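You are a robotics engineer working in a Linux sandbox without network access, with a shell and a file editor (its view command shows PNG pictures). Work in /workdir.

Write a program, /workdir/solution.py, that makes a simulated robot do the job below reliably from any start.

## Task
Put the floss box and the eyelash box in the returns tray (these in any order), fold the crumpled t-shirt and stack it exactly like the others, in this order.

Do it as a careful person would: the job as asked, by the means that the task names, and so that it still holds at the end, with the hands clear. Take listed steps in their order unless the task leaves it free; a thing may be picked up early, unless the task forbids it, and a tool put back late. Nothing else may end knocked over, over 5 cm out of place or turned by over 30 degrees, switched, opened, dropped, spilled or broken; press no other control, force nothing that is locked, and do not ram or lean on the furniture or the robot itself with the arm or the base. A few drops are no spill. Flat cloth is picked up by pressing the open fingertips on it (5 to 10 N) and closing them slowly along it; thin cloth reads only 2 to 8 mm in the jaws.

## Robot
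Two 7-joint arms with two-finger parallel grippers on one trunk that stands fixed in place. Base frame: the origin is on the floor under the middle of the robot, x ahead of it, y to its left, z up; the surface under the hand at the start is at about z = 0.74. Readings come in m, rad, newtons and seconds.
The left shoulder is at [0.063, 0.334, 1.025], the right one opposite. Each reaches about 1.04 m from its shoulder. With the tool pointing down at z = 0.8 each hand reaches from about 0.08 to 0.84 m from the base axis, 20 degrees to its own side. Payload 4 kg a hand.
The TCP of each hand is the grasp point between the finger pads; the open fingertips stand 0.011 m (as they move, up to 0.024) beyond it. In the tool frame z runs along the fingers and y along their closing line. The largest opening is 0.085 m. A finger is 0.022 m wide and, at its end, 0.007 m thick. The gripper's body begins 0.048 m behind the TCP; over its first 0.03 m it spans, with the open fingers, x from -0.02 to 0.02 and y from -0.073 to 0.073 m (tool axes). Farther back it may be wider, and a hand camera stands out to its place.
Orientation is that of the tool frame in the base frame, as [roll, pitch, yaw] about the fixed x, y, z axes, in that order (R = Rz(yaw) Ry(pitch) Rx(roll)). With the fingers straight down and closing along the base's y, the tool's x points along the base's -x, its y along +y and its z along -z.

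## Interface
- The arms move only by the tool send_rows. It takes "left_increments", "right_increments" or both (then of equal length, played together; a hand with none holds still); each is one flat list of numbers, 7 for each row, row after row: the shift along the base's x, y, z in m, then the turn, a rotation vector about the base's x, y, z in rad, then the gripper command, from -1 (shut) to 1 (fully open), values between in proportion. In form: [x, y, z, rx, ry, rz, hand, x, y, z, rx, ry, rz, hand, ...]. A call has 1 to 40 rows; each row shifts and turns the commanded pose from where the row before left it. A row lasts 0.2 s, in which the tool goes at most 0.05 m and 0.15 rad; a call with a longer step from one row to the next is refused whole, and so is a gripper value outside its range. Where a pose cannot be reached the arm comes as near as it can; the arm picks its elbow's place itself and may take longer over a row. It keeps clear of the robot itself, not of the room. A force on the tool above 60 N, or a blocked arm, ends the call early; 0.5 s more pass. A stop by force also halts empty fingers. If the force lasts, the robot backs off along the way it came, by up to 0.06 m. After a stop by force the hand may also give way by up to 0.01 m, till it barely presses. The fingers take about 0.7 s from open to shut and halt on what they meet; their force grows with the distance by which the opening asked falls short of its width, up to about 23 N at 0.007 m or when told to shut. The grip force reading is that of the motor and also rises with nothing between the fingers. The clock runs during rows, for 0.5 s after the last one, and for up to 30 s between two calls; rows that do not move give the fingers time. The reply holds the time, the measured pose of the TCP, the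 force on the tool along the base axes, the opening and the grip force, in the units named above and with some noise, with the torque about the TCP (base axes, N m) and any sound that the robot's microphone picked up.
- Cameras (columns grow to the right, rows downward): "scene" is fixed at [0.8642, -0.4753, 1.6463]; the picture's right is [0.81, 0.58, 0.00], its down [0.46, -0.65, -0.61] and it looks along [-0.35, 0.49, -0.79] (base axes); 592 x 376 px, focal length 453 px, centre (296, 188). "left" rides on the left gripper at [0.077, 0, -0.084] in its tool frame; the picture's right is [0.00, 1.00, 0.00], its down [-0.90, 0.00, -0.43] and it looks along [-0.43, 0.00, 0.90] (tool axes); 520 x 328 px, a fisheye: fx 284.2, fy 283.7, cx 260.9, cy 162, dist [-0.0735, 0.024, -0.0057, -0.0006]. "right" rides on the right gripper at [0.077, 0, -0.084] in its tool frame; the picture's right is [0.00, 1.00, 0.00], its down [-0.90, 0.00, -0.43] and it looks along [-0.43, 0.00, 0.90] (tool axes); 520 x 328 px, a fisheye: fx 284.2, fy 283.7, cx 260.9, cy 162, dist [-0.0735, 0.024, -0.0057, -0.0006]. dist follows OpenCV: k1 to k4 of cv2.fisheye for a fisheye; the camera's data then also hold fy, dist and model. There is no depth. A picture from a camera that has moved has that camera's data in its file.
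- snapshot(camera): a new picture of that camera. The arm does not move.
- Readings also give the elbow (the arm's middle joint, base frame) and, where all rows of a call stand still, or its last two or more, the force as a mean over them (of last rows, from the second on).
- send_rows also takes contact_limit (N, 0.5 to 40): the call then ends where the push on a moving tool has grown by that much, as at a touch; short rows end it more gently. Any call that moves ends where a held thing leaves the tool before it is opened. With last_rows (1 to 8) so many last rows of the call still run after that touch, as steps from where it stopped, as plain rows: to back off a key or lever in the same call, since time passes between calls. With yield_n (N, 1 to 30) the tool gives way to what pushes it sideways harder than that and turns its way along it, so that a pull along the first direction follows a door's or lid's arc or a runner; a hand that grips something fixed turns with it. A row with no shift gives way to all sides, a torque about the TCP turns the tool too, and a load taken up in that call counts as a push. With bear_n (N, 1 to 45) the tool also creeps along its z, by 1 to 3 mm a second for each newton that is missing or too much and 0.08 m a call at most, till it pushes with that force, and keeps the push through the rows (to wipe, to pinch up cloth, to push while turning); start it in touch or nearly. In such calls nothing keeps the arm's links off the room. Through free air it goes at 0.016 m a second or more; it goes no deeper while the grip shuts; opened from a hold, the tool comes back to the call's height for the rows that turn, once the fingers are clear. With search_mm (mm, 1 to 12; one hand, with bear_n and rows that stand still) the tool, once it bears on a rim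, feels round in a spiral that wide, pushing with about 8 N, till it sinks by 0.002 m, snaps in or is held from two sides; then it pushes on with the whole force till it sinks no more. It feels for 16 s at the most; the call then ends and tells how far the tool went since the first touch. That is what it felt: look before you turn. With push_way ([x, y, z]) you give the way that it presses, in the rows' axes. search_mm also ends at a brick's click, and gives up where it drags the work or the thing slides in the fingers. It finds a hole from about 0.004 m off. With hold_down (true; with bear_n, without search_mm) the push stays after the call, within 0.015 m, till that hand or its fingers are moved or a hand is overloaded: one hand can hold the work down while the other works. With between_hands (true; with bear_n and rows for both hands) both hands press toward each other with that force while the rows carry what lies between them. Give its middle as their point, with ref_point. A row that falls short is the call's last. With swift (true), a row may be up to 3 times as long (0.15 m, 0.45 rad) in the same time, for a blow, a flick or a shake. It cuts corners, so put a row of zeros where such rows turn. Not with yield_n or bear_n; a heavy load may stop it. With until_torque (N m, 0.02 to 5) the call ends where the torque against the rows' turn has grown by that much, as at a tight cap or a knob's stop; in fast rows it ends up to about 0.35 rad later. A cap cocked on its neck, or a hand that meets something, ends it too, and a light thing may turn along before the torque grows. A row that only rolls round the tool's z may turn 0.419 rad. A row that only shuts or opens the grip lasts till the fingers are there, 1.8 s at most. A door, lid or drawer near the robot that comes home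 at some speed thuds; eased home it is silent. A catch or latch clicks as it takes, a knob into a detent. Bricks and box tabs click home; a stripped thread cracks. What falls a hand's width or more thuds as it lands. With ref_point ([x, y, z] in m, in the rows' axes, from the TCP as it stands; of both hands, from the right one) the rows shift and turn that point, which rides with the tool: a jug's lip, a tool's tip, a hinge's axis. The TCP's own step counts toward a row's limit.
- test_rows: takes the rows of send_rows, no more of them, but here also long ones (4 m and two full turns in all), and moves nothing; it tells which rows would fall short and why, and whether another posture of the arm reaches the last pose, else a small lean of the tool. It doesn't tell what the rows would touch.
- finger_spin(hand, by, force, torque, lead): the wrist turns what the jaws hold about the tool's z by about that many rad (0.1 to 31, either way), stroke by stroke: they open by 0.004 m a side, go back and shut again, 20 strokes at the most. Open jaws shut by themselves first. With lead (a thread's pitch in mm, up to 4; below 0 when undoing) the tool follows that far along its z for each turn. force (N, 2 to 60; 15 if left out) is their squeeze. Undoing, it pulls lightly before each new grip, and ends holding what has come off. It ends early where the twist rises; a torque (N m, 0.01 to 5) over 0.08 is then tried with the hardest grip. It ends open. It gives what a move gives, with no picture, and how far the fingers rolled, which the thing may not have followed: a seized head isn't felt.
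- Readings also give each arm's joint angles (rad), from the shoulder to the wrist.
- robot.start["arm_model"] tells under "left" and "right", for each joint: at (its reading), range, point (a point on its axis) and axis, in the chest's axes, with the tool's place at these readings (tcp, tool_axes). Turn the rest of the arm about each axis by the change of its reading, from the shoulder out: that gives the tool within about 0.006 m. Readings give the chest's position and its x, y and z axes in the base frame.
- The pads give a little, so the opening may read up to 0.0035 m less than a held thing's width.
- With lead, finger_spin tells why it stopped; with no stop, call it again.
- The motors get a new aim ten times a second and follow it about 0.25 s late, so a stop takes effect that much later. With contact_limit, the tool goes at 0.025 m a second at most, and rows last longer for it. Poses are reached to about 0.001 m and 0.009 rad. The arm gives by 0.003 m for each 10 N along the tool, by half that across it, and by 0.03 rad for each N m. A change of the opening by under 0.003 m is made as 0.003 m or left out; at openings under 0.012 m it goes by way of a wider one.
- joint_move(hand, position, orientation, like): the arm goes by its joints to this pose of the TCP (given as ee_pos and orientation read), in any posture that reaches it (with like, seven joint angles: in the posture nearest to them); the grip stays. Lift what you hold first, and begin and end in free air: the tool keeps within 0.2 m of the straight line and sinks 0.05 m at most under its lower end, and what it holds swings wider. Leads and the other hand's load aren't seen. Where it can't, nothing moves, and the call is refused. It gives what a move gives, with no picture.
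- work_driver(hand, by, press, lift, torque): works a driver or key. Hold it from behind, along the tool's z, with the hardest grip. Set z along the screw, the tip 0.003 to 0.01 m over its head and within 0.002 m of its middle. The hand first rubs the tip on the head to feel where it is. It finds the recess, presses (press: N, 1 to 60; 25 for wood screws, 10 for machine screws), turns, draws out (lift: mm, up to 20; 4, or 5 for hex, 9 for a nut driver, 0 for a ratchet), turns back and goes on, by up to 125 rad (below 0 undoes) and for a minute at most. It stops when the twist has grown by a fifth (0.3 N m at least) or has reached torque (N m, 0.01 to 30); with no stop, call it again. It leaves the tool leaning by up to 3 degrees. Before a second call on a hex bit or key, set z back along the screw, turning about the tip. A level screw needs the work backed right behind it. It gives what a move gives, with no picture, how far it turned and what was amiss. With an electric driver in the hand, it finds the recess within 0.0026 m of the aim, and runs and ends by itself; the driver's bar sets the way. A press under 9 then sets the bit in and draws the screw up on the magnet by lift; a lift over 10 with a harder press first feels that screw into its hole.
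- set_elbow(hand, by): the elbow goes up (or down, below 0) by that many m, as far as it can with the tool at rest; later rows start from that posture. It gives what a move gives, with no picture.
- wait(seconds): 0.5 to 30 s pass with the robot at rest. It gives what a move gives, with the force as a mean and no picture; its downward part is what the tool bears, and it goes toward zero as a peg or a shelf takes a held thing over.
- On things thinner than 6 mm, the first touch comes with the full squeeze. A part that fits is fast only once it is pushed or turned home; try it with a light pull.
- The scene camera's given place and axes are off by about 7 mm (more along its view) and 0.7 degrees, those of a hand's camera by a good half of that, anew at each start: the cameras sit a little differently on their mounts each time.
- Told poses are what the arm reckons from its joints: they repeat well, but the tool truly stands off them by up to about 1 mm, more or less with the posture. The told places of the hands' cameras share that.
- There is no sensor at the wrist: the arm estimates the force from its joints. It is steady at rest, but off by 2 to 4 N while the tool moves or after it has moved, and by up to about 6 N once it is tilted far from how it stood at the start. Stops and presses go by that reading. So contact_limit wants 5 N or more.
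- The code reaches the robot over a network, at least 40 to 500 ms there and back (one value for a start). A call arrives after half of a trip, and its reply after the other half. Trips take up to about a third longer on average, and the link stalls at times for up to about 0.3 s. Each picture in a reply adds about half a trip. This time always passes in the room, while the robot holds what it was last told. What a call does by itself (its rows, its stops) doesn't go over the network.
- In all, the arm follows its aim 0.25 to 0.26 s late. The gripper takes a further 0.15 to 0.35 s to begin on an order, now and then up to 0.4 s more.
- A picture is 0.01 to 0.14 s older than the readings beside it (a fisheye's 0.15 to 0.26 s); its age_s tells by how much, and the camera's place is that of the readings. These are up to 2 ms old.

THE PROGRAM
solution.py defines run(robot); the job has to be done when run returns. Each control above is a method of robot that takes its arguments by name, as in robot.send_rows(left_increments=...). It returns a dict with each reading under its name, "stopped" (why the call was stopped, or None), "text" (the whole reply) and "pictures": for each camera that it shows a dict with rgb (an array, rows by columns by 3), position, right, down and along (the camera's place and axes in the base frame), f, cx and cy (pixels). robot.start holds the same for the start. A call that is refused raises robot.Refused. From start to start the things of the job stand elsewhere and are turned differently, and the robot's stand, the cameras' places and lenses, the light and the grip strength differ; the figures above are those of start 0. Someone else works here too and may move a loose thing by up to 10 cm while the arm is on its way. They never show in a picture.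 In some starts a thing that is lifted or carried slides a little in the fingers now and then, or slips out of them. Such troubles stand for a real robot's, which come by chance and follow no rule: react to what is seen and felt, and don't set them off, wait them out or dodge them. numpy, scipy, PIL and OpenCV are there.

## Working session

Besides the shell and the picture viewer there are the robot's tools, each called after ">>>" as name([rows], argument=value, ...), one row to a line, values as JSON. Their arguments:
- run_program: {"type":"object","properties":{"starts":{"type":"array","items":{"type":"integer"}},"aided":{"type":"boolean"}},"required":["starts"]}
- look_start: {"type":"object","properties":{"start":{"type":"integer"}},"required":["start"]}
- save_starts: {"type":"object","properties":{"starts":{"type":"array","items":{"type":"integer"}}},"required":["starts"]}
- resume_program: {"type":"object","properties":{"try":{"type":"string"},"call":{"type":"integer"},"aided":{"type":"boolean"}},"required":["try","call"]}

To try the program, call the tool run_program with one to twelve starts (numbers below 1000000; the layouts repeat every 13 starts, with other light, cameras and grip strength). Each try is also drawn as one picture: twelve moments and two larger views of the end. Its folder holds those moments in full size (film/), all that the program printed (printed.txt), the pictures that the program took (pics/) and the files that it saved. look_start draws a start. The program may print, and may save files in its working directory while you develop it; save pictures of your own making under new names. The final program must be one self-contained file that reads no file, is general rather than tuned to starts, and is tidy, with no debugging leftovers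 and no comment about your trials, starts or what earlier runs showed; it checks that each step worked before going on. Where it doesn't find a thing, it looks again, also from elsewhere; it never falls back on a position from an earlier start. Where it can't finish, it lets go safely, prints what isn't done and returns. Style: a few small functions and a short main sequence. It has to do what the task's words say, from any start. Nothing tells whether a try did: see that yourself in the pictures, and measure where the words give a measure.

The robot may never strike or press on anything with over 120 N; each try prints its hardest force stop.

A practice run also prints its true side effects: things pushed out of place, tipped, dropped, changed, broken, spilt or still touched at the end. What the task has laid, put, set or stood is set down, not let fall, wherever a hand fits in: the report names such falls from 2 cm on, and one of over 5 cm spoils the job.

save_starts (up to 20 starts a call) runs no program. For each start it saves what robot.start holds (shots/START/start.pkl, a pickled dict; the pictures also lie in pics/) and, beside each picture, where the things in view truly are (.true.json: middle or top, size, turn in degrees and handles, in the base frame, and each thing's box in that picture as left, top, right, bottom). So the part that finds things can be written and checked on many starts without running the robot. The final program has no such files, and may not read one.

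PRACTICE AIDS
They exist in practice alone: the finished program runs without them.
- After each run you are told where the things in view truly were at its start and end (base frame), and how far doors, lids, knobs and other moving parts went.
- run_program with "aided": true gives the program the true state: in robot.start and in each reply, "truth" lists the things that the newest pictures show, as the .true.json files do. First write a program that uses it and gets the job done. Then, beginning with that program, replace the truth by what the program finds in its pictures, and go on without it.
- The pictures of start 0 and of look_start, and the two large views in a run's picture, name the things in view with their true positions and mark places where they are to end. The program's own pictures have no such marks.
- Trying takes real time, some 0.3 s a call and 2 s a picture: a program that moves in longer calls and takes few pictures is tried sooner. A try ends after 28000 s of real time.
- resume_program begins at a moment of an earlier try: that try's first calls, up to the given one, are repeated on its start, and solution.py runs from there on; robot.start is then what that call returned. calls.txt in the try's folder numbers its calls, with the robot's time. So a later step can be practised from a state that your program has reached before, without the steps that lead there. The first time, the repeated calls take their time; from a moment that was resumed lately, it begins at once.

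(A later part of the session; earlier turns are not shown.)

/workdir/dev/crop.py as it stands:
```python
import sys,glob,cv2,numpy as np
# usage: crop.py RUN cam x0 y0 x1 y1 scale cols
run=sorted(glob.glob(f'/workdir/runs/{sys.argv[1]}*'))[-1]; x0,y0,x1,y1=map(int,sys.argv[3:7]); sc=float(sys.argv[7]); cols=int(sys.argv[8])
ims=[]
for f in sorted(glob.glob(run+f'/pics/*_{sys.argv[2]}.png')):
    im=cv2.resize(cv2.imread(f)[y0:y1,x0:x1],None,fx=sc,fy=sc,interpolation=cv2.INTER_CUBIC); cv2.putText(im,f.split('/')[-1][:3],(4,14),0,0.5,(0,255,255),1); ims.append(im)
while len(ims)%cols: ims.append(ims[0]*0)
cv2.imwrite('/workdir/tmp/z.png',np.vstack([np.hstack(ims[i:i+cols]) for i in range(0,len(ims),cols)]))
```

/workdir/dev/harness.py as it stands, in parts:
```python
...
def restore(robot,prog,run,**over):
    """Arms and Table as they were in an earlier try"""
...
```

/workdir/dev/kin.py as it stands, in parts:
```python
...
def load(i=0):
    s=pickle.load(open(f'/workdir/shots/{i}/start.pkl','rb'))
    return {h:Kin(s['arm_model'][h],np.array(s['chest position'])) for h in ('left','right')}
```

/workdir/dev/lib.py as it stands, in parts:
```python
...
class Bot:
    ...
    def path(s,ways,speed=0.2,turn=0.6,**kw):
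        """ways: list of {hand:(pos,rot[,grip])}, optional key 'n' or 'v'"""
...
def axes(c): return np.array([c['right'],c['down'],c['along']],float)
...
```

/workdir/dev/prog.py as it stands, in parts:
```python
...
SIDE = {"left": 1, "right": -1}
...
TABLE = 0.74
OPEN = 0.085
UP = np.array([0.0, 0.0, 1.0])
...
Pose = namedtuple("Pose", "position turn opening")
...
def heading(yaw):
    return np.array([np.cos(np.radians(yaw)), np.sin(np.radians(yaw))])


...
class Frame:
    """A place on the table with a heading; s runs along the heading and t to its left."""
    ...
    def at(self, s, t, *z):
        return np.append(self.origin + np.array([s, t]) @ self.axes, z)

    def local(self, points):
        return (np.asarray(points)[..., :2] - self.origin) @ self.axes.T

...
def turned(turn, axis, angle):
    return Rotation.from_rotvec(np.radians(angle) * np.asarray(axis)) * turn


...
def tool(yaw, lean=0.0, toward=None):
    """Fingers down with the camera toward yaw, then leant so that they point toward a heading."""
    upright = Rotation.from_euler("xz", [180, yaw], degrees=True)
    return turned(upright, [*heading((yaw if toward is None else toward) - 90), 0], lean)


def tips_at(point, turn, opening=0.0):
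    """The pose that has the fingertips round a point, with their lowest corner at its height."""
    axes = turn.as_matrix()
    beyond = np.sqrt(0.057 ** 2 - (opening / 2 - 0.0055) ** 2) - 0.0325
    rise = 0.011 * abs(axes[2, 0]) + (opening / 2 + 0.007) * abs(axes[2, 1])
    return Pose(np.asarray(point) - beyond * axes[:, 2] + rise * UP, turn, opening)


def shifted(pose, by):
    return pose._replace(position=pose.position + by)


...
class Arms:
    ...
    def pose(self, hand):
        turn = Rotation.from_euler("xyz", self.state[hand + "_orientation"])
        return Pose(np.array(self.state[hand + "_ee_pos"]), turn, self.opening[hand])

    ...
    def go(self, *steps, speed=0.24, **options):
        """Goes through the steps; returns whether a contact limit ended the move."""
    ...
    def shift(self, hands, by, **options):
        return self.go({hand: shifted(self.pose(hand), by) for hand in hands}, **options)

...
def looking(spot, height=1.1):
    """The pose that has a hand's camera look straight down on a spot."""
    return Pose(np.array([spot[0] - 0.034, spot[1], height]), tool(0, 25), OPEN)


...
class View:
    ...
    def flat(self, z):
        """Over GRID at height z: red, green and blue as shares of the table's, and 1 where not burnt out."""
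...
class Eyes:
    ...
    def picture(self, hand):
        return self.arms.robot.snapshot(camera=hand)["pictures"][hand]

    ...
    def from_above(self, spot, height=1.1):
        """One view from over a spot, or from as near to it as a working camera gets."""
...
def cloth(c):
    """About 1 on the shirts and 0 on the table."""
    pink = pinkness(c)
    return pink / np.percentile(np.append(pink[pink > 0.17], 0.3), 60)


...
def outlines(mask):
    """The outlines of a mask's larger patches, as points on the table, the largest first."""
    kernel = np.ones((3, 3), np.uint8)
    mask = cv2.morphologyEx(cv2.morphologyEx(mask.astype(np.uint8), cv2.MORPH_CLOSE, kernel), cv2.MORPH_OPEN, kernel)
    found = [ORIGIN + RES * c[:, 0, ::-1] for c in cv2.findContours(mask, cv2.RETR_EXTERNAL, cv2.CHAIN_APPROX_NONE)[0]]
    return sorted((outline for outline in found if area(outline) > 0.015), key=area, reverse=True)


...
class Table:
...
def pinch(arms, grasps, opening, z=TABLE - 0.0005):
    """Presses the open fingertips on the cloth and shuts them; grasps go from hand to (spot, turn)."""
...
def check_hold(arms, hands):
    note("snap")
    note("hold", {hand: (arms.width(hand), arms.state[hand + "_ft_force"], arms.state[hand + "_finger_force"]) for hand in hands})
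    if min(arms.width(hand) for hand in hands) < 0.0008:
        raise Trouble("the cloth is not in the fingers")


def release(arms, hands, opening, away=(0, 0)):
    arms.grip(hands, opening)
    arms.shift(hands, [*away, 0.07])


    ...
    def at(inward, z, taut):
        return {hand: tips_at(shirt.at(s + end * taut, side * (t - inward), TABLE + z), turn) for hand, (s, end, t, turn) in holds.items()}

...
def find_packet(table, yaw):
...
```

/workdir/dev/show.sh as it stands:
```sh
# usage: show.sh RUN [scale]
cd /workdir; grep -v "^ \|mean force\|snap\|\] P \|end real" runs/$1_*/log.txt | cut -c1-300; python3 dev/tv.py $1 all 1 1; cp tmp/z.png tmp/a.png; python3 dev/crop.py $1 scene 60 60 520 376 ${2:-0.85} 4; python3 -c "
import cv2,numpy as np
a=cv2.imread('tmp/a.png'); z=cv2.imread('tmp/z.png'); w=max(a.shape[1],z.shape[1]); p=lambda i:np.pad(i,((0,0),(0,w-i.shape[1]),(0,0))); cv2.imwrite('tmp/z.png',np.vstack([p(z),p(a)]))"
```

```bash
cd /workdir; ls runs | tail -20; cat runs/025_start9/log.txt | cut -c1-260 | tail -50; cat dev/tv.py; cat dev/kin.py | head -60
```

```text
019_start9
020_start100
020_start113
020_start126
020_start139
020_start152
020_start165
020_start22
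020_start35
020_start48
020_start61
020_start74
020_start87
021_start9
022_start9
023_start9
024_start9
025_start9
026_start9
027_start9
 0.419 0.421 0.425 0.43  0.426 0.42  0.414 0.409 0.405]
[33 159s] ! send_rows None ['left_mean force: [1.52, 0.14, 5.99]', 'right_mean force: [-0.33, -0.24, 4.94]']
[34 159s] snap
[34 159s] hold {'left': (0.0033, [1.4, 0.0, 5.9], 21.8), 'right': (0.0036, [0.0, -0.5, 4.2], 22.1)}
[36 162s] snap
[36 162s] hold {'left': (0.0033, [1.2, -0.7, -0.9], 21.9), 'right': (0.0036, [0.3, -0.3, -0.3], 22.1)}
[38 166s] ! send_rows None ['left_mean force: [1.18, 0.27, 1.33]', 'right_mean force: [1.08, 0.21, -0.02]']
[43 172s] top03 own [[0.501, 0.247, 0.742], [0.503, 0.043, 0.742], [0.834, 0.122, 0.741], [0.811, 0.291, 0.741]] neck [0.923, 0.074, 0.742] open 0.74 TOP 0.773
[43 172s] collar [ 0.0022  0.4387 -0.022 ] [0.247 0.394 0.428 0.429 0.434 0.438 0.433 0.428 0.426 0.425 0.424 0.425
 0.425 0.426 0.429 0.434 0.432 0.425 0.418 0.414 0.409]
[43 172s] first side [0.496 0.09 ] -2.0 [0.083 0.087 0.088 0.09  0.087 0.087]
[47 181s] ! send_rows None ['left_mean force: [1.54, 0.11, 3.86]', 'right_mean force: [0.19, -0.45, 4.66]']
[48 181s] snap
[48 181s] hold {'left': (0.0036, [1.5, 0.1, 3.9], 22.1), 'right': (0.0036, [0.0, -1.0, 4.8], 22.0)}
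[50 183s] snap
[50 183s] hold {'left': (0.0036, [0.4, -0.4, -0.2], 21.8), 'right': (0.0036, [-0.7, -0.5, 0.3], 22.1)}
[52 187s] ! send_rows None ['left_mean force: [2.5, 0.79, 0.57]', 'right_mean force: [-0.56, -0.99, 0.54]']
[57 193s] top04 own [[0.496, 0.13, 0.742], [0.504, 0.056, 0.742], [0.839, 0.132, 0.741], [0.832, 0.061, 0.746]] neck [0.923, 0.084, 0.742] open 0.53 TOP 0.766
[57 193s] strip [0.712 0.095] -2.6 [0.442 0.188] [array([0.084, 0.088, 0.089, 0.088, 0.091, 0.09 ]), array([0.088, 0.091, 0.092, 0.092, 0.091, 0.092])]
[57 193s] collar [0.002  0.4426 0.002 ] [0.    0.405 0.429 0.43  0.438 0.439 0.435 0.43  0.43  0.427 0.429 0.429
 0.43  0.432 0.437 0.441 0.436 0.432 0.425 0.383 0.   ]
[60 205s] ! send_rows None ['left_mean force: [0.86, -0.17, 5.62]', 'right_mean force: [-0.18, -0.71, 8.14]']
[61 205s] snap
[61 205s] hold {'left': (0.0076, [0.9, -0.7, 5.6], 8.3), 'right': (0.0053, [0.2, -0.9, 8.8], 22.3)}
[63 207s] snap
[63 207s] hold {'left': (0.0069, [1.5, 0.2, -1.5], 6.4), 'right': (0.005, [-1.8, -2.0, 0.2], 21.4)}
[65 213s] ! send_rows None ['left_mean force: [2.22, -0.6, 0.52]', 'right_mean force: [-0.53, -1.97, 1.22]']
[69 217s] top05 own [[0.778, 0.153, 0.75], [0.772, 0.024, 0.751], [0.726, 0.1, 0.763], [0.748, 0.096, 0.755]] neck [0.81, 0.092, 0.742] open 0.29 TOP 0.782
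[69 217s] packet [0.708 0.098] 88.9 [0.225 0.221] 0.816
[73 220s] pile [ 0.842 -0.266] 34.3 [0.225 0.185] 0.795 [0.101 0.108]
[74 226s] ! send_rows None ['right hand out of reach, approached as far as the arm can: row 14 (row 14: joint 4 at its end (1 is at the shoulder); short by 0.007 m and 0.07 rad)']
[74 226s] short {'right': (array([ 0.706, -0.002,  0.95 ]), array([ 0.728, -0.104,  1.008]), [0.3, -0.3, 1.2], [0.192, 1.183, -0.499, 0.021, 0.182, 1.861, 1.62]), 'left': (array([0.62 , 0.448, 1.1  ]), array([0.62 , 0.406, 1.1  ]), [0.3, -1.3, 0.2], [-0.667, 0
[74 226s] Traceback (most recent call last):
  File "/workdir/dev/harness.py", line 33, in go
    try: (entry or prog.run)(spy)
         ~~~~~~~~~~~~~~~~~~~^^^^^
  File "solution.py", line 7, in entry
    shirt_job(arms,table)
    ~~~~~~~~~^^^^^^^^^^^^
  File "/workdir/dev/prog.py", line 740, in shirt_job
    stack(arms, table, packet, 0.012 - packet.size[0] / 2)
    ~~~~~^^^^^^^^^^^^^^^^^^^^^^^^^^^^^^^^^^^^^^^^^^^^^^^^^
  File "/workdir/dev/prog.py", line 716, in stack
    arms.go({hand: Pose(packet.at(s, 0, 0.95), turn, 0.06), OTHER[hand]: looking((0.654, packet.origin[1] - SIDE[hand] * 0.35))})
    ~~~~~~~^^^^^^^^^^^^^^^^^^^^^^^^^^^^^^^^^^^^^^^^^^^^^^^^^^^^^^^^^^^^^^^^^^^^^^^^^^^^^^^^^^^^^^^^^^^^^^^^^^^^^^^^^^^^^^^^^^^^^^
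  File "/workdir/dev/prog.py", line 171, in go
    raise Trouble("a hand did not reach its place")
prog.Trouble: a hand did not reach its place

[74 226s] end real 1155 {'name': 'pink t-shirt', 'centre': [0.699, 0.094, 0.757], 'corners': [[0.792, 0.208, 0.748], [0.615, 0.184, 0.769], [0.604, 0.007, 0.766], [0.796, -0.003, 0.756]], 'top_z': 0.782, 'own_corners': [[0.778, 0.153, 0.75], [0.772, 0.024, 0.7
import sys,glob,cv2,numpy as np
# usage: tv.py RUN sel(comma list of indices, negative ok, or all) scale groupsPerLine [starts]
runs=sorted(glob.glob(f'/workdir/runs/{sys.argv[1]}_*'),key=lambda r:int(r.split('start')[-1])); sc=float(sys.argv[3]); per=int(sys.argv[4])
if len(sys.argv)>5: runs=[r for r in runs if r.split('start')[-1] in sys.argv[5].split(',')]
F=[sorted(glob.glob(r+'/top*.png')) for r in runs]
sel=list(range(max(map(len,F)))) if sys.argv[2]=='all' else [int(x) for x in sys.argv[2].split(',')]
ims=[]
for r,fs in zip(runs,F):
    for k in sel:
        if not -len(fs)<=k<len(fs): ims.append(np.zeros((int(300*sc),int(300*sc),3),np.uint8)); continue
        f=fs[k]; o=np.load(f[:-3]+'npy'); im=cv2.imread(f); c=int(699-((o[:,1].min()+o[:,1].max())/2+0.7)/0.002); c=min(max(c,150),550)
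        im=cv2.resize(im[40:340,c-150:c+150],(int(300*sc),int(300*sc)),interpolation=cv2.INTER_AREA if sc<1 else cv2.INTER_CUBIC)
        cv2.putText(im,r.split('start')[-1]+' '+f[-6:-4],(2,12),0,0.45,(255,0,0),1); ims.append(im)
cols=len(sel)*per
while len(ims)%cols: ims.append(ims[0]*0)
cv2.imwrite('/workdir/tmp/z.png',np.vstack([np.hstack(ims[i:i+cols]) for i in range(0,len(ims),cols)]))
import numpy as np, pickle
from scipy.spatial.transform import Rotation as Rot
from scipy.optimize import least_squares
class Kin:
    def __init__(s, model, chest):
        s.at=np.array(model['at']); s.rng=np.array(model['range']); s.pt=np.array(model['point'])+chest
        s.ax=np.array(model['axis']); s.ax/=np.linalg.norm(s.ax,axis=1)[:,None]
        s.tcp=np.array(model['tcp'])+chest; s.R=np.array(model['tool_axes']).T
    def fk(s,q,full=False):
        R=np.eye(3); t=np.zeros(3); pts=[]; axs=[]
        for i in range(7):
            pts.append(R@s.pt[i]+t); axs.append(R@s.ax[i])
            k=s.ax[i]; a=q[i]-s.at[i]; K=np.array([[0,-k[2],k[1]],[k[2],0,-k[0]],[-k[1],k[0],0]])
            Ri=np.eye(3)+np.sin(a)*K+(1-np.cos(a))*K@K
            t=t+R@(s.pt[i]-Ri@s.pt[i]); R=R@Ri
        if full: return R@s.tcp+t, R@s.R, np.array(pts), np.array(axs)
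        return R@s.tcp+t, R@s.R
    def ik(s,p,R,q0,w=0.003):
        def f(q):
            a,B=s.fk(q)
            return np.r_[a-p,0.3*Rot.from_matrix(B@R.T).as_rotvec(),w*(q-q0)]
        r=least_squares(f,np.clip(q0,s.rng[:,0]+1e-3,s.rng[:,1]-1e-3),bounds=(s.rng[:,0],s.rng[:,1]))
        return r.x,np.linalg.norm(r.fun[:6])
def load(i=0):
    s=pickle.load(open(f'/workdir/shots/{i}/start.pkl','rb'))
    return {h:Kin(s['arm_model'][h],np.array(s['chest position'])) for h in ('left','right')}
```

```bash
cd /workdir; bash dev/show.sh 025 0.6 >/dev/null; cp tmp/z.png tmp/z025.png; ls start0/pics; cat start0/pics/000_scene.json | head -50; python3 - <<'E'
import json,glob
for f in sorted(glob.glob('shots/9/pics/*scene*.true.json')+glob.glob('shots/9/*.true.json'))[:1]:
    print(f); print(json.dumps(json.load(open(f)))[:3000])
E
```

```text
000_left.json
000_left.png
000_right.json
000_right.png
000_scene.json
000_scene.png
{"position": [0.8642, -0.4753, 1.6463], "right": [0.8137, 0.5813, 0.0], "down": [0.4617, -0.6462, -0.6077], "along": [-0.3533, 0.4945, -0.7942], "f": 453.4, "cx": 296.0, "cy": 188.0, "age_s": 0.132}shots/9/pics/000_scene.true.json
{"time_s": 0.0, "things": [{"name": "floss box", "centre": [0.563, 0.392, 0.752], "size": [0.045, 0.024, 0.08], "yaw": 8.0, "tilt": 90, "foot_top_z": [0.74, 0.764], "box": [382, 158, 416, 190]}, {"name": "returns", "top": [0.753, 0.48, 0.744], "size": [0.124, 0.184], "yaw": -81.0}, {"name": "eyelash box", "centre": [0.567, -0.233, 0.75], "size": [0.05, 0.02, 0.085], "yaw": 164.0, "tilt": 90, "foot_top_z": [0.74, 0.76], "box": [166, 301, 215, 342]}, {"name": "pink t-shirt", "centre": [0.652, 0.161, 0.752], "corners": [[0.547, 0.26, 0.747], [0.589, -0.022, 0.766], [0.655, -0.089, 0.742], [0.818, 0.291, 0.751]], "top_z": 0.788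, "own_corners": [[0.773, 0.264, 0.763], [0.6, 0.148, 0.771], [0.666, -0.083, 0.741], [0.511, 0.209, 0.753]], "lies_open": 0.41, "neck": [0.708, 0.166, 0.742], "box": [273, 192, 454, 314]}, {"name": "returns tray", "centre": [0.753, 0.48, 0.76], "size": [0.13, 0.19, 0.04], "yaw": -81.0, "tilt": 0, "foot_top_z": [0.74, 0.78], "box": [434, 161, 533, 238]}]}
```

View /workdir/tmp/z025.png

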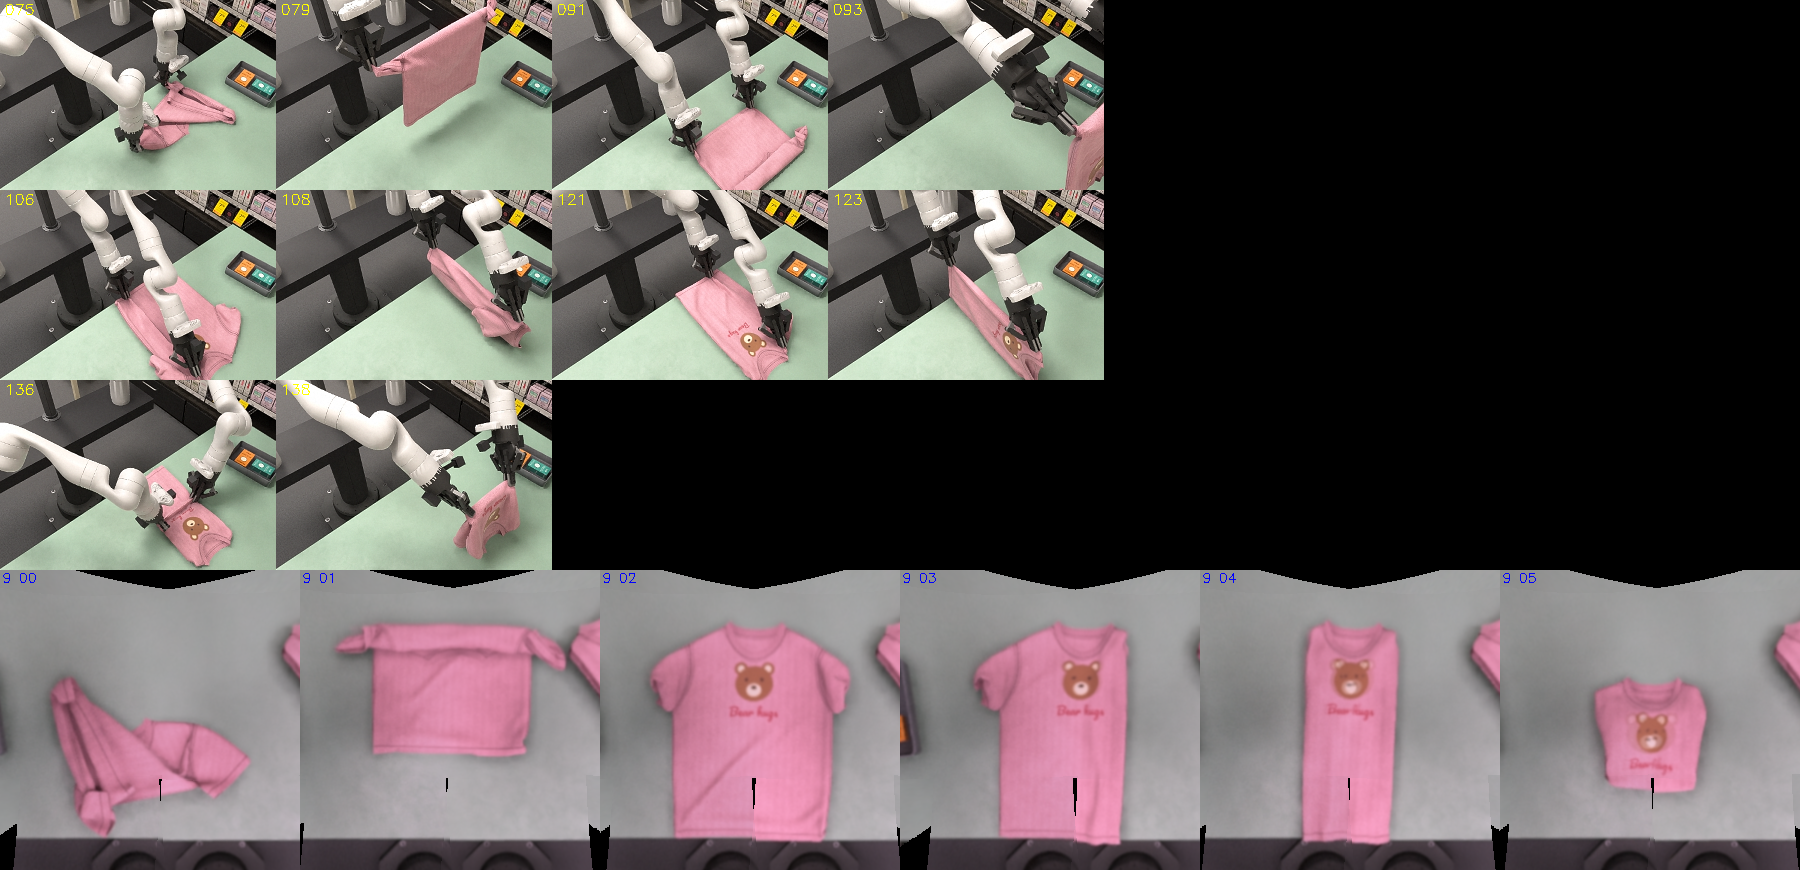

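```bash
cd /workdir; cat > dev/exp.py <<'E'
import prog
from prog import *
def carry(arms, table, frame, s, lean=0, opening=0.05, roll=(60,50,30), land=0.012, v=0.15):
    note=prog.note
    pile = table.pile
    hand='right'; top=TABLE+pile.size[2]
    def holding(f, s, z, r, lean=lean):
        return {hand: tips_at(f.at(s,0,z), turned(tool(f.yaw+90, lean), [*-f.axes[1],0], r))}
    arms.go({hand: holding(frame,s,0.88,25)[hand]._replace(opening=opening), 'left': looking((0.654,0.45))})
    pinch(arms,{hand:(frame.at(s,0),tool(frame.yaw+90,lean))},opening)
    return holding
def finish(arms,table):
    note=prog.note; pile=table.pile; top=TABLE+pile.size[2]
    view = table.eyes.from_above(pile.origin)
    note("snap")
    outline = outlines(cloth(view.flat(top + 0.02)) > 0.55)[0]
    note("outline", [view], outline, top + 0.02)
    note("stacked", pile.local(outline).min(0).round(3), pile.local(outline).max(0).round(3))
def lay(arms,table,holding,lean2):
    note=prog.note; pile=table.pile; top=TABLE+pile.size[2]
    arms.go(holding(pile,0.10,top+0.27,62,lean2),speed=0.15); check_hold(arms,['right'])
    arms.go(holding(pile,0.10,top+0.21,62,lean2),holding(pile,0.02,top+0.12,50,lean2),speed=0.12); note('snap')
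    arms.go(holding(pile,-0.105,top+0.012,35,lean2),speed=0.12); check_hold(arms,['right'])
    p=arms.pose('right'); arms.go({'right':shifted(p,0.008*UP)._replace(opening=0.03)},{'right':shifted(p,0.008*UP)._replace(opening=0.03)},speed=0.02)
    arms.shift(['right'],[*(-0.04*pile.axes[0]),0.07])
    finish(arms,table)
def a(arms,table):
    f=Frame((0.708,0.098),-1.5)
    holding=carry(arms,table,f,-0.092,0,0.05)
    arms.go(holding(f,-0.06,0.84,30),holding(f,0.03,0.98,50),speed=0.15); check_hold(arms,['right'])
    arms.go(holding(f,0.03,1.07,60),speed=0.15)
    lay(arms,table,holding,0)
def b(arms,table):
    f=Frame((0.712,0.095),-2.6)
    holding=carry(arms,table,f,-0.004,27,0.05)
    arms.go(holding(f,0,0.84,25),holding(f,0,0.98,45,15),speed=0.15); check_hold(arms,['right'])
    arms.go(holding(f,0.0,1.07,55,5),speed=0.15)
    lay(arms,table,holding,0)
E
cat > solution.py <<'E'
import sys; sys.path.insert(0,'/workdir/dev')
import prog, harness, exp
from prog import *
prog.SNAPS=True
def entry(robot):
    arms,table=harness.restore(robot,prog,'015_start9'); table.hem=table.edge+0.004
    (exp.a if robot.clock>210 else exp.b)(arms,table)
def run(robot):
    harness.go(robot,prog,entry)
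E
sed -n '105,122p' runs/025_start9/calls.txt | cut -c1-120
```

```text
105 193.0 s send_rows
106 193.1 s snapshot
107 193.2 s snapshot
108 197.4 s send_rows
109 199.0 s send_rows
110 204.6 s send_rows
111 204.6 s snapshot
112 207.1 s send_rows
113 207.2 s snapshot
114 211.2 s send_rows
115 212.6 s send_rows
116 213.6 s send_rows
117 216.7 s send_rows
118 216.8 s snapshot
119 217.0 s snapshot
120 218.6 s send_rows
121 218.7 s snapshot
122 220.3 s send_rows
```

>>> resume_program(try="025_start9", call=119, aided=true)

```text
start 9: the program ran to its end; ended at 247 s after 20 calls; force stops 0; side effects: none; picture: runs/028_start9/film.png
truly, at the start (base frame, m): floss box middle [0.563, 0.392, 0.752], turned 8.0 degrees; returns top [0.753, 0.48, 0.744], turned -81.0 degrees; eyelash box middle [0.567, -0.233, 0.75], turned 164.0 degrees; pink t-shirt middle [0.652, 0.161, 0.752], its own corners (two of the hem, then the upper outer ends) [[0.773, 0.264, 0.763], [0.6, 0.148, 0.771], [0.666, -0.083, 0.741], [0.511, 0.209, 0.753]], the middle of its top edge [0.708, 0.166, 0.742], 41% lying open; returns tray middle [0.753, 0.48, 0.76], turned -81.0 degrees
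truly, at the end (base frame, m): floss box middle [0.793, 0.487, 0.756], turned 99.0 degrees; returns top [0.753, 0.48, 0.744], turned -81.0 degrees; eyelash box middle [0.715, 0.474, 0.754], turned -171.0 degrees; pink t-shirt middle [0.829, -0.279, 0.822], its own corners (two of the hem, then the upper outer ends) [[0.898, -0.218, 0.825], [0.9, -0.238, 0.804], [0.869, -0.257, 0.843], [0.88, -0.245, 0.838]], the middle of its top edge [0.92, -0.222, 0.836], 27% lying open; folded pink t-shirt middle [0.845, -0.267, 0.792], turned -56.0 degrees; folded pink t-shirt middle [0.843, -0.272, 0.771], turned -55.0 degrees; folded pink t-shirt middle [0.852, -0.274, 0.75], turned -57.0 degrees; returns tray middle [0.753, 0.48, 0.76], turned -81.0 degrees
```

>>> resume_program(try="025_start9", call=107, aided=true)

```text
start 9: the program ran to its end; ended at 225 s after 20 calls; force stops 0; side effects: none; picture: runs/029_start9/film.png
truly, at the start (base frame, m): floss box middle [0.563, 0.392, 0.752], turned 8.0 degrees; returns top [0.753, 0.48, 0.744], turned -81.0 degrees; eyelash box middle [0.567, -0.233, 0.75], turned 164.0 degrees; pink t-shirt middle [0.652, 0.161, 0.752], its own corners (two of the hem, then the upper outer ends) [[0.773, 0.264, 0.763], [0.6, 0.148, 0.771], [0.666, -0.083, 0.741], [0.511, 0.209, 0.753]], the middle of its top edge [0.708, 0.166, 0.742], 41% lying open; returns tray middle [0.753, 0.48, 0.76], turned -81.0 degrees
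truly, at the end (base frame, m): floss box middle [0.793, 0.487, 0.756], turned 99.0 degrees; returns top [0.753, 0.48, 0.744], turned -81.0 degrees; eyelash box middle [0.715, 0.474, 0.754], turned -171.0 degrees; pink t-shirt middle [0.85, -0.269, 0.82], its own corners (two of the hem, then the upper outer ends) [[0.875, -0.179, 0.804], [0.837, -0.266, 0.804], [0.94, -0.237, 0.805], [0.9, -0.138, 0.79]], the middle of its top edge [0.955, -0.285, 0.809], 26% lying open; folded pink t-shirt middle [0.845, -0.267, 0.792], turned -56.0 degrees; folded pink t-shirt middle [0.843, -0.272, 0.771], turned -55.0 degrees; folded pink t-shirt middle [0.852, -0.274, 0.75], turned -57.0 degrees; returns tray middle [0.753, 0.48, 0.76], turned -81.0 degrees
```

```bash
cd /workdir; bash dev/show.sh 028 0.8; cp tmp/z.png tmp/b.png;  bash dev/show.sh 029 0.8; python3 -c "
import cv2,numpy as np
a=cv2.imread('tmp/b.png'); z=cv2.imread('tmp/z.png'); cv2.imwrite('tmp/z.png',np.vstack([a,z]))"
```

```text
[6 227s] hold {'right': (0.0059, [-0.3, -1.5, 8.9], 19.7)}
[8 230s] hold {'right': (0.0053, [0.3, -0.2, 1.4], 18.7)}
[11 236s] hold {'right': (0.0053, [-0.1, -0.8, 1.3], 18.3)}
[15 240s] hold {'right': (0.0053, [-0.9, -0.8, 1.6], 17.7)}
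[20 247s] top00 own [[0.898, -0.218, 0.825], [0.9, -0.238, 0.804], [0.869, -0.257, 0.843], [0.88, -0.245, 0.838]] neck [0.92, -0.222, 0.836] open 0.27 TOP 0.857
[20 247s] stacked [-0.124 -0.105] [0.102 0.102]
[6 204s] hold {'right': (0.0036, [-0.3, -0.3, 6.7], 22.0)}
[8 207s] hold {'right': (0.0036, [-2.0, -1.3, 0.9], 21.9)}
[11 212s] hold {'right': (0.0036, [1.3, -0.8, 1.7], 21.8)}
[15 218s] hold {'right': (0.0036, [-0.1, -0.2, 2.0], 22.0)}
[20 224s] top00 own [[0.875, -0.179, 0.804], [0.837, -0.266, 0.804], [0.94, -0.237, 0.805], [0.9, -0.138, 0.79]] neck [0.955, -0.285, 0.809] open 0.26 TOP 0.853
[20 224s] stacked [-0.128 -0.121] [0.112 0.107]
```

View /workdir/tmp/z.png

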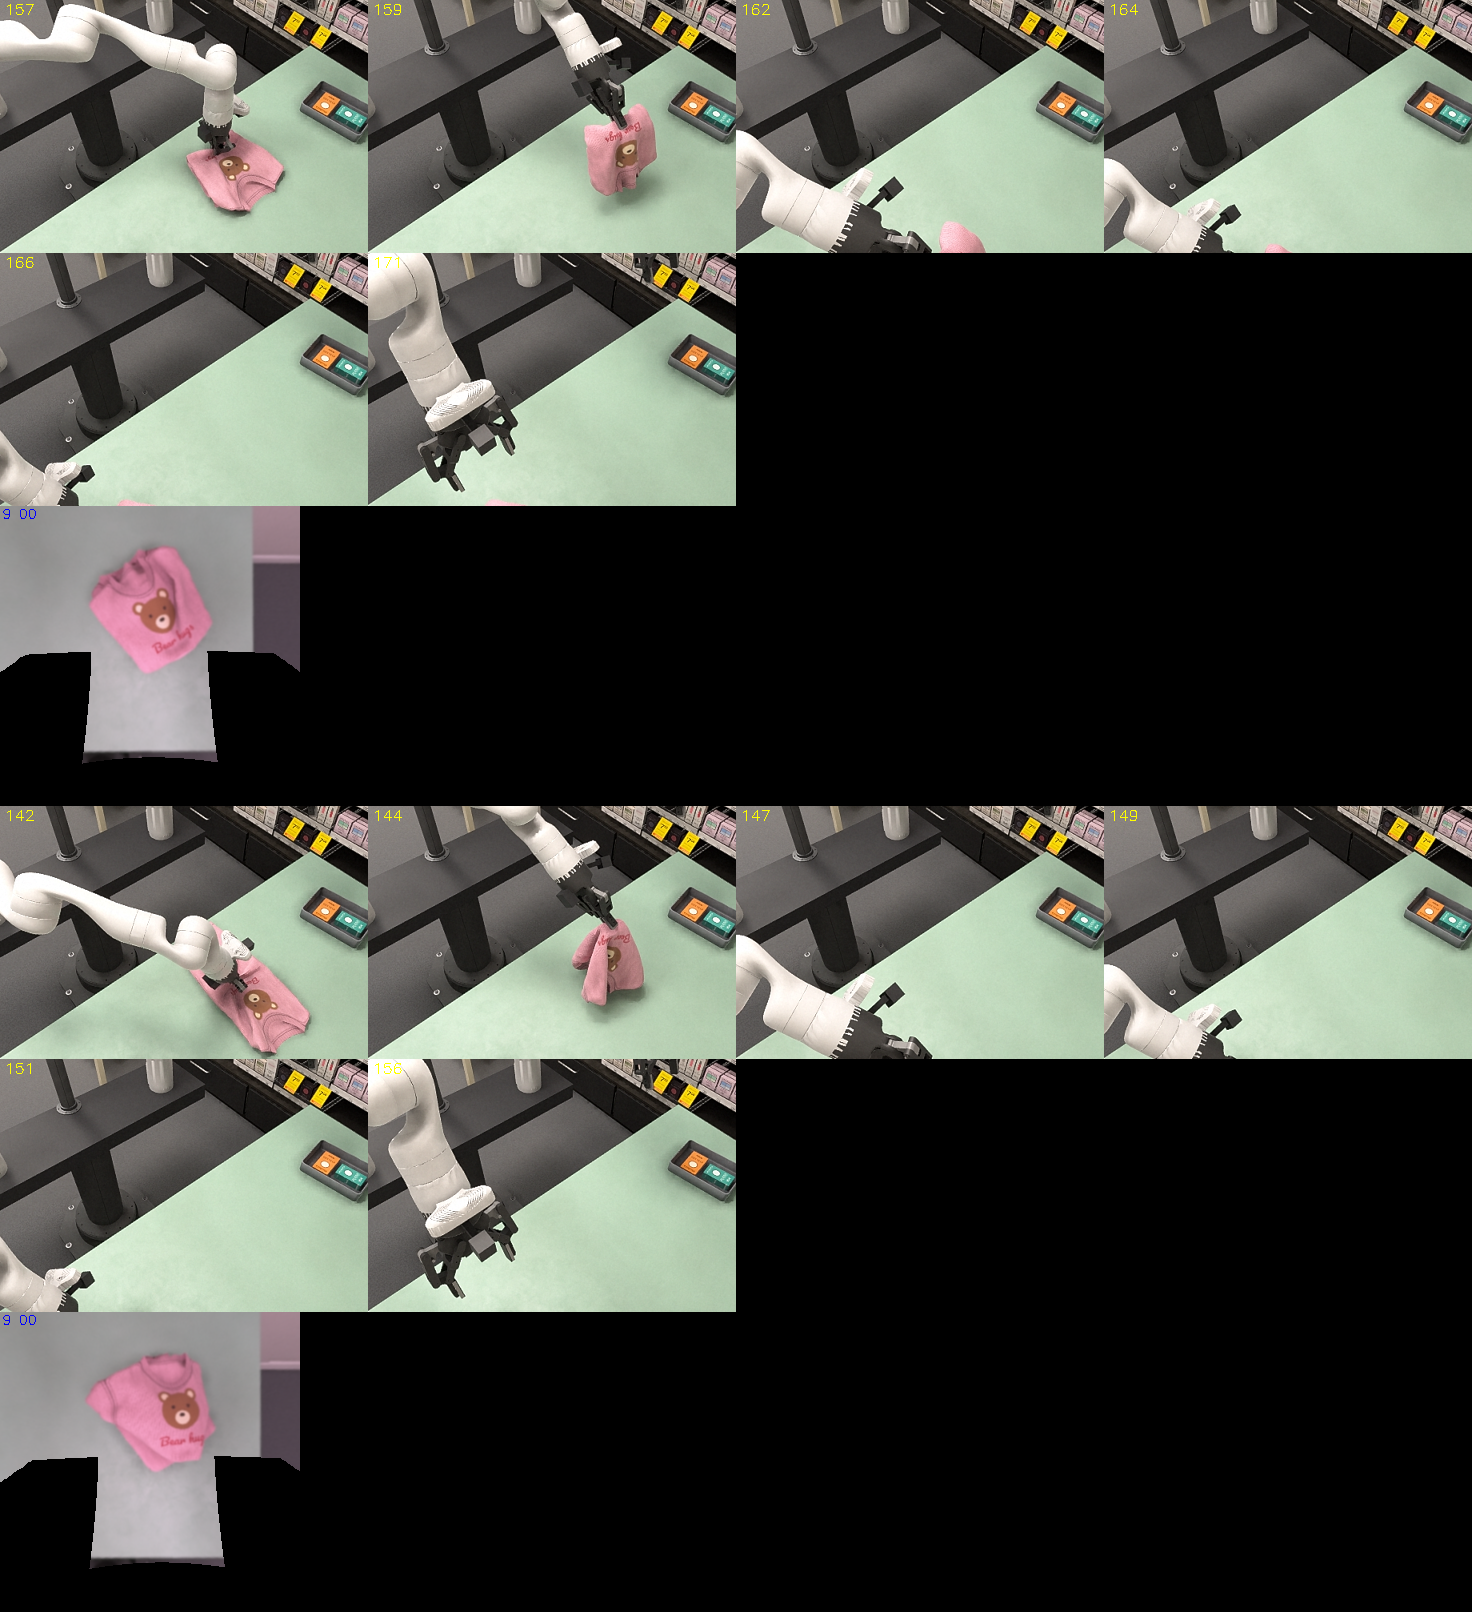

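```bash
cd /workdir; ls runs/028_start9 runs/028_start9/film runs/028_start9/pics | head -60; python3 -c "
import cv2
a=cv2.imread('runs/028_start9/film.png'); print(a.shape); cv2.imwrite('tmp/z.png',a[a.shape[0]//2:])"
```

```text
runs/028_start9:
calls.txt
film
film.png
log.txt
pics
printed.txt
solution.py
top00.npy
top00.png

runs/028_start9/film:
00_217s.png
01_227s.png
02_227s.png
03_230s.png
04_236s.png
05_236s.png
06_238s.png
07_238s.png
08_240s.png
09_247s.png
10_247s.png
11_247s.png

runs/028_start9/pics:
151_right.json
151_right.png
157_scene.json
157_scene.png
159_scene.json
159_scene.png
162_scene.json
162_scene.png
164_scene.json
164_scene.png
166_scene.json
166_scene.png
170_right.json
170_right.png
171_scene.json
171_scene.png
(1000, 1280, 3)
```

View /workdir/tmp/z.png

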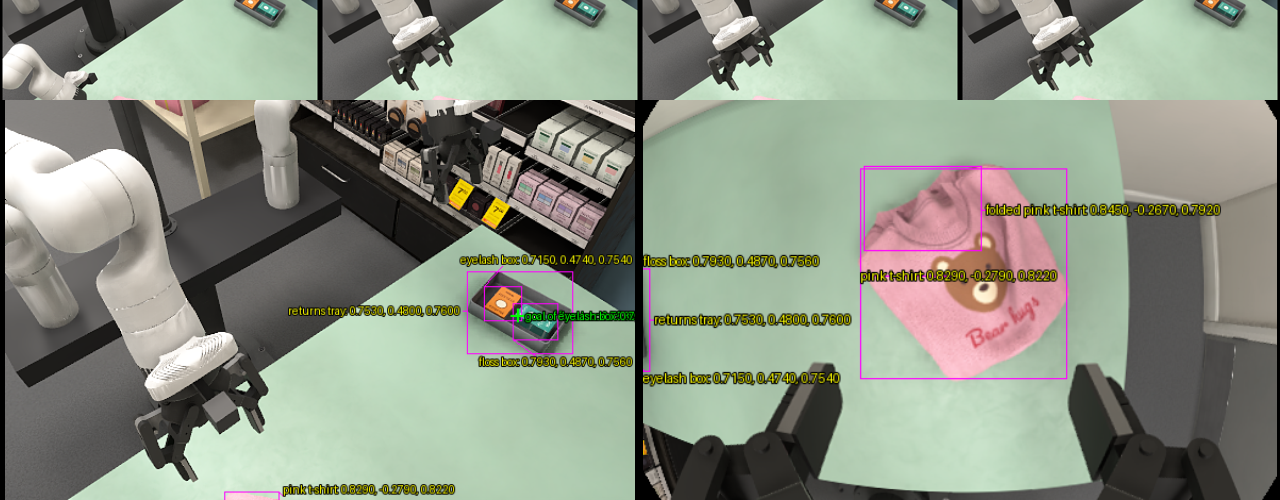

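```bash
cd /workdir; cat > dev/exp.py <<'E'
import prog, os, json
from prog import *
def note(*a): prog.note(*a)
def variant(V):
    f='/workdir/dev/counter'; k=int(open(f).read()); open(f,'w').write(str(k+1)); note('variant',k,V[k%len(V)]); return V[k%len(V)]
def half(arms, table, strip, inset=0.045, lean=35, o2=0.05, way=((0.03, 0.08, 15), (0.13, 0.235, 45), (0.07, 0.16, 40), (-0.09, 0.015, 25)), v2=0.15, short=0.0, z2=-0.0005, **_):
    s, half_span = strip.size[0] / 2 - table.pile.size[0] + short, strip.size[1] / 2 - inset
    turns = {hand: tool(strip.yaw - side * 90, lean) for hand, side in SIDE.items()}
    def at(ahead, z, roll):
        return {hand: tips_at(strip.at(s + ahead, side * half_span, TABLE + z), turned(turns[hand], [*-strip.axes[1], 0], roll)) for hand, side in SIDE.items()}
    pinch(arms, {hand: (strip.at(s, side * half_span), turns[hand]) for hand, side in SIDE.items()}, o2, TABLE+z2)
    arms.go(*(at(*point) for point in way[:2]), speed=v2); note('snap')
    arms.go(*(at(*point) for point in way[2:]), speed=v2)
    check_hold(arms, SIDE)
    release(arms, SIDE, 0.03)
    p=find_packet(table, strip.yaw); note('snap')
    return p
def inspect(arms,table):
    pile=table.pile; top=TABLE+pile.size[2]
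    view = table.eyes.from_above(pile.origin)
    outline = outlines(cloth(view.flat(top + 0.02)) > 0.55)[0]
    note("outline", [view], outline, top + 0.02)
    note("stacked", pile.local(outline).min(0).round(3), pile.local(outline).max(0).round(3))
    ims=[view.picture['rgb']]
    for yaw in (-45,25):
        try:
            p={'right':Pose(np.array([*(pile.origin-0.15*heading(yaw)),top+0.05]),tool(yaw,80),OPEN)}
            up={'right':shifted(p['right'],0.12*UP)}
            arms.go(up,p,p); ims.append(table.eyes.picture('right')['rgb']); arms.go(up)
        except Trouble as t: note('inspect',t)
    cv2.imwrite('side.png',np.hstack([i[20:270,110:410,::-1] for i in ims]))
def carry(arms,table,f,back=0.016,o3=0.05,over=0.0,end=-0.09,roll=(70,55,35),v3=0.12,z3=-0.0005,**_):
    pile=table.pile; top=TABLE+pile.size[2]; hand='right'
    s=back-f.size[0]/2
    def holding(f, s, z, r):
        return {hand: tips_at(f.at(s,0,z), turned(tool(f.yaw+90, 0), [*-f.axes[1],0], r))}
    arms.go({hand: holding(f,s,0.88,25)[hand]._replace(opening=o3), 'left': looking((0.654,0.45))})
    pinch(arms,{hand:(f.at(s,0),tool(f.yaw+90,0))},o3,TABLE+z3)
    arms.go(holding(f,s+0.03,0.84,30),holding(f,0.03,0.98,50),speed=0.15); check_hold(arms,['right'])
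    arms.go(holding(f,0.03,1.07,60),holding(pile,0.11+over,top+0.26,roll[0]),speed=0.15)
    arms.go(holding(pile,0.11+over,top+0.21-over/2,roll[0]),holding(pile,0.02+over/2,top+0.12-over/2,roll[1]),holding(pile,end,top+0.012,roll[2]),speed=v3); check_hold(arms,['right'])
    p=shifted(arms.pose('right'),0.008*UP)._replace(opening=0.03); arms.go({'right':p},{'right':p},speed=0.02)
    arms.shift(['right'],[*(-0.04*pile.axes[0]),0.07])
    inspect(arms,table)
E
cat > dev/cmp.py <<'E'
import sys,glob,cv2,numpy as np,re
# usage: cmp.py RUN RUN ... : one line per run: chosen scene snaps, top views, side views
rows=[]
for r in sys.argv[1:]:
  for d in sorted(glob.glob(f'/workdir/runs/{r}_*')):
    log=open(d+'/log.txt').read()
    print('==',d.split('/')[-1])
    for l in log.split('\n'):
        if re.search(r'\] (variant|hold|packet|stacked|top0|strip|short|inspect|REF)|Trouble|Error|! send_rows [^N]',l): print(re.sub(r", \[[^\]]*\], [\d.]+\)",")",l)[:230])
    ims=[]
    fs=sorted(glob.glob(d+'/pics/*_scene.png'))
    for k in SEL if (SEL:=[int(x) for x in __import__('os').environ.get('SEL','1,3,5').split(',') if x]) else []:
        if k<len(fs): ims.append(cv2.imread(fs[k])[126:376,200:440])
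    for f in sorted(glob.glob(d+'/top*.png'))[-2:-1]:
        o=np.load(f[:-3]+'npy'); im=np.pad(cv2.imread(f),((90,90),(90,90),(0,0))); m=(o.min(0)+o.max(0))/2; c=int(699-(m[1]+0.7)/0.002)+90; rr=int(359-(m[0]-0.4)/0.002)+90
        ims.append(cv2.resize(im[rr-80:rr+80,c-80:c+80],(250,250),interpolation=cv2.INTER_CUBIC))
    s=cv2.imread(d+'/side.png')
    if s is not None: ims.append(s)
    im=np.ascontiguousarray(np.hstack(ims)); cv2.putText(im,d.split('/')[-1],(2,14),0,0.5,(255,0,0),1); rows.append(im)
w=max(i.shape[1] for i in rows)
cv2.imwrite('/workdir/tmp/z.png',np.vstack([np.pad(i,((0,0),(0,w-i.shape[1]),(0,0))) for i in rows]))
E
cat > solution.py <<'E'
import sys; sys.path.insert(0,'/workdir/dev')
import prog, harness, exp
from prog import *
prog.SNAPS=True
V=[dict(inset=0.045,lean=35),dict(inset=0.035,lean=28,o2=0.07,over=0.06),dict(inset=0.055,lean=40,o2=0.06,over=0.03,o3=0.07,back=0.025)]
def entry(robot):
    v=exp.variant(V)
    arms,table=harness.restore(robot,prog,'015_start9'); table.hem=table.edge+0.004
    exp.carry(arms,table,exp.half(arms,table,Frame((0.712,0.095),-2.6,(0.442,0.188)),**v),**v)
def run(robot):
    harness.go(robot,prog,entry)
E
echo 0 > dev/counter
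```

```text
(no output)
```

>>> resume_program(try="025_start9", call=107, aided=true)

```text
start 9: the program ran to its end; ended at 253 s after 33 calls; force stops 0; side effects: none; picture: runs/030_start9/film.png
truly, at the start (base frame, m): floss box middle [0.563, 0.392, 0.752], turned 8.0 degrees; returns top [0.753, 0.48, 0.744], turned -81.0 degrees; eyelash box middle [0.567, -0.233, 0.75], turned 164.0 degrees; pink t-shirt middle [0.652, 0.161, 0.752], its own corners (two of the hem, then the upper outer ends) [[0.773, 0.264, 0.763], [0.6, 0.148, 0.771], [0.666, -0.083, 0.741], [0.511, 0.209, 0.753]], the middle of its top edge [0.708, 0.166, 0.742], 41% lying open; returns tray middle [0.753, 0.48, 0.76], turned -81.0 degrees
truly, at the end (base frame, m): floss box middle [0.793, 0.487, 0.756], turned 99.0 degrees; returns top [0.753, 0.48, 0.744], turned -81.0 degrees; eyelash box middle [0.715, 0.474, 0.754], turned -171.0 degrees; pink t-shirt middle [0.837, -0.271, 0.82], its own corners (two of the hem, then the upper outer ends) [[0.911, -0.19, 0.814], [0.91, -0.234, 0.827], [0.869, -0.235, 0.833], [0.888, -0.235, 0.845]], the middle of its top edge [0.93, -0.216, 0.828], 28% lying open; folded pink t-shirt middle [0.845, -0.267, 0.792], turned -56.0 degrees; folded pink t-shirt middle [0.843, -0.272, 0.771], turned -55.0 degrees; folded pink t-shirt middle [0.852, -0.274, 0.75], turned -57.0 degrees; returns tray middle [0.753, 0.48, 0.76], turned -81.0 degrees
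```

>>> resume_program(try="025_start9", call=107, aided=true)

```text
start 9: the program ran to its end; ended at 249 s after 33 calls; force stops 0; side effects: none; picture: runs/031_start9/film.png
truly, at the start (base frame, m): floss box middle [0.563, 0.392, 0.752], turned 8.0 degrees; returns top [0.753, 0.48, 0.744], turned -81.0 degrees; eyelash box middle [0.567, -0.233, 0.75], turned 164.0 degrees; pink t-shirt middle [0.652, 0.161, 0.752], its own corners (two of the hem, then the upper outer ends) [[0.773, 0.264, 0.763], [0.6, 0.148, 0.771], [0.666, -0.083, 0.741], [0.511, 0.209, 0.753]], the middle of its top edge [0.708, 0.166, 0.742], 41% lying open; returns tray middle [0.753, 0.48, 0.76], turned -81.0 degrees
truly, at the end (base frame, m): floss box middle [0.793, 0.487, 0.756], turned 99.0 degrees; returns top [0.753, 0.48, 0.744], turned -81.0 degrees; eyelash box middle [0.715, 0.474, 0.754], turned -171.0 degrees; pink t-shirt middle [0.839, -0.271, 0.818], its own corners (two of the hem, then the upper outer ends) [[0.902, -0.189, 0.819], [0.931, -0.231, 0.829], [0.887, -0.226, 0.831], [0.887, -0.25, 0.837]], the middle of its top edge [0.93, -0.214, 0.838], 27% lying open; folded pink t-shirt middle [0.845, -0.267, 0.792], turned -56.0 degrees; folded pink t-shirt middle [0.843, -0.272, 0.771], turned -55.0 degrees; folded pink t-shirt middle [0.852, -0.274, 0.75], turned -57.0 degrees; returns tray middle [0.753, 0.48, 0.76], turned -81.0 degrees
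```

>>> resume_program(try="025_start9", call=107, aided=true)

```text
start 9: the program ran to its end; ended at 228 s after 21 calls; force stops 0; side effects: bear tee is still touched; picture: runs/032_start9/film.png
truly, at the start (base frame, m): floss box middle [0.563, 0.392, 0.752], turned 8.0 degrees; returns top [0.753, 0.48, 0.744], turned -81.0 degrees; eyelash box middle [0.567, -0.233, 0.75], turned 164.0 degrees; pink t-shirt middle [0.652, 0.161, 0.752], its own corners (two of the hem, then the upper outer ends) [[0.773, 0.264, 0.763], [0.6, 0.148, 0.771], [0.666, -0.083, 0.741], [0.511, 0.209, 0.753]], the middle of its top edge [0.708, 0.166, 0.742], 41% lying open; returns tray middle [0.753, 0.48, 0.76], turned -81.0 degrees
truly, at the end (base frame, m): floss box middle [0.793, 0.487, 0.756], turned 99.0 degrees; returns top [0.753, 0.48, 0.744], turned -81.0 degrees; eyelash box middle [0.715, 0.474, 0.754], turned -171.0 degrees; pink t-shirt middle [0.741, 0.092, 0.916], its own corners (two of the hem, then the upper outer ends) [[0.744, 0.1, 0.825], [0.736, 0.083, 0.837], [0.744, 0.104, 0.865], [0.75, 0.075, 0.88]], the middle of its top edge [0.757, 0.093, 0.812], 13% lying open; returns tray middle [0.753, 0.48, 0.76], turned -81.0 degrees; folded pink t-shirt middle [0.845, -0.267, 0.792], turned -56.0 degrees; folded pink t-shirt middle [0.843, -0.272, 0.771], turned -55.0 degrees
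CRASH f,s+0.03,0.84,30),holding(f,0.03,0.98,50),speed=0.15); check_hold(arms,['right'])
    ~~~~~~~^^^^^^^^^^^^^^^^^^^^^^^^^^^^^^^^^^^^^^^^^^^^^^^^^^^^^^^^^^^^^^
  File "/workdir/dev/prog.py", line 171, in go
    raise Trouble("a hand did not reach its place")
prog.Trouble: a hand did not reach its place
```

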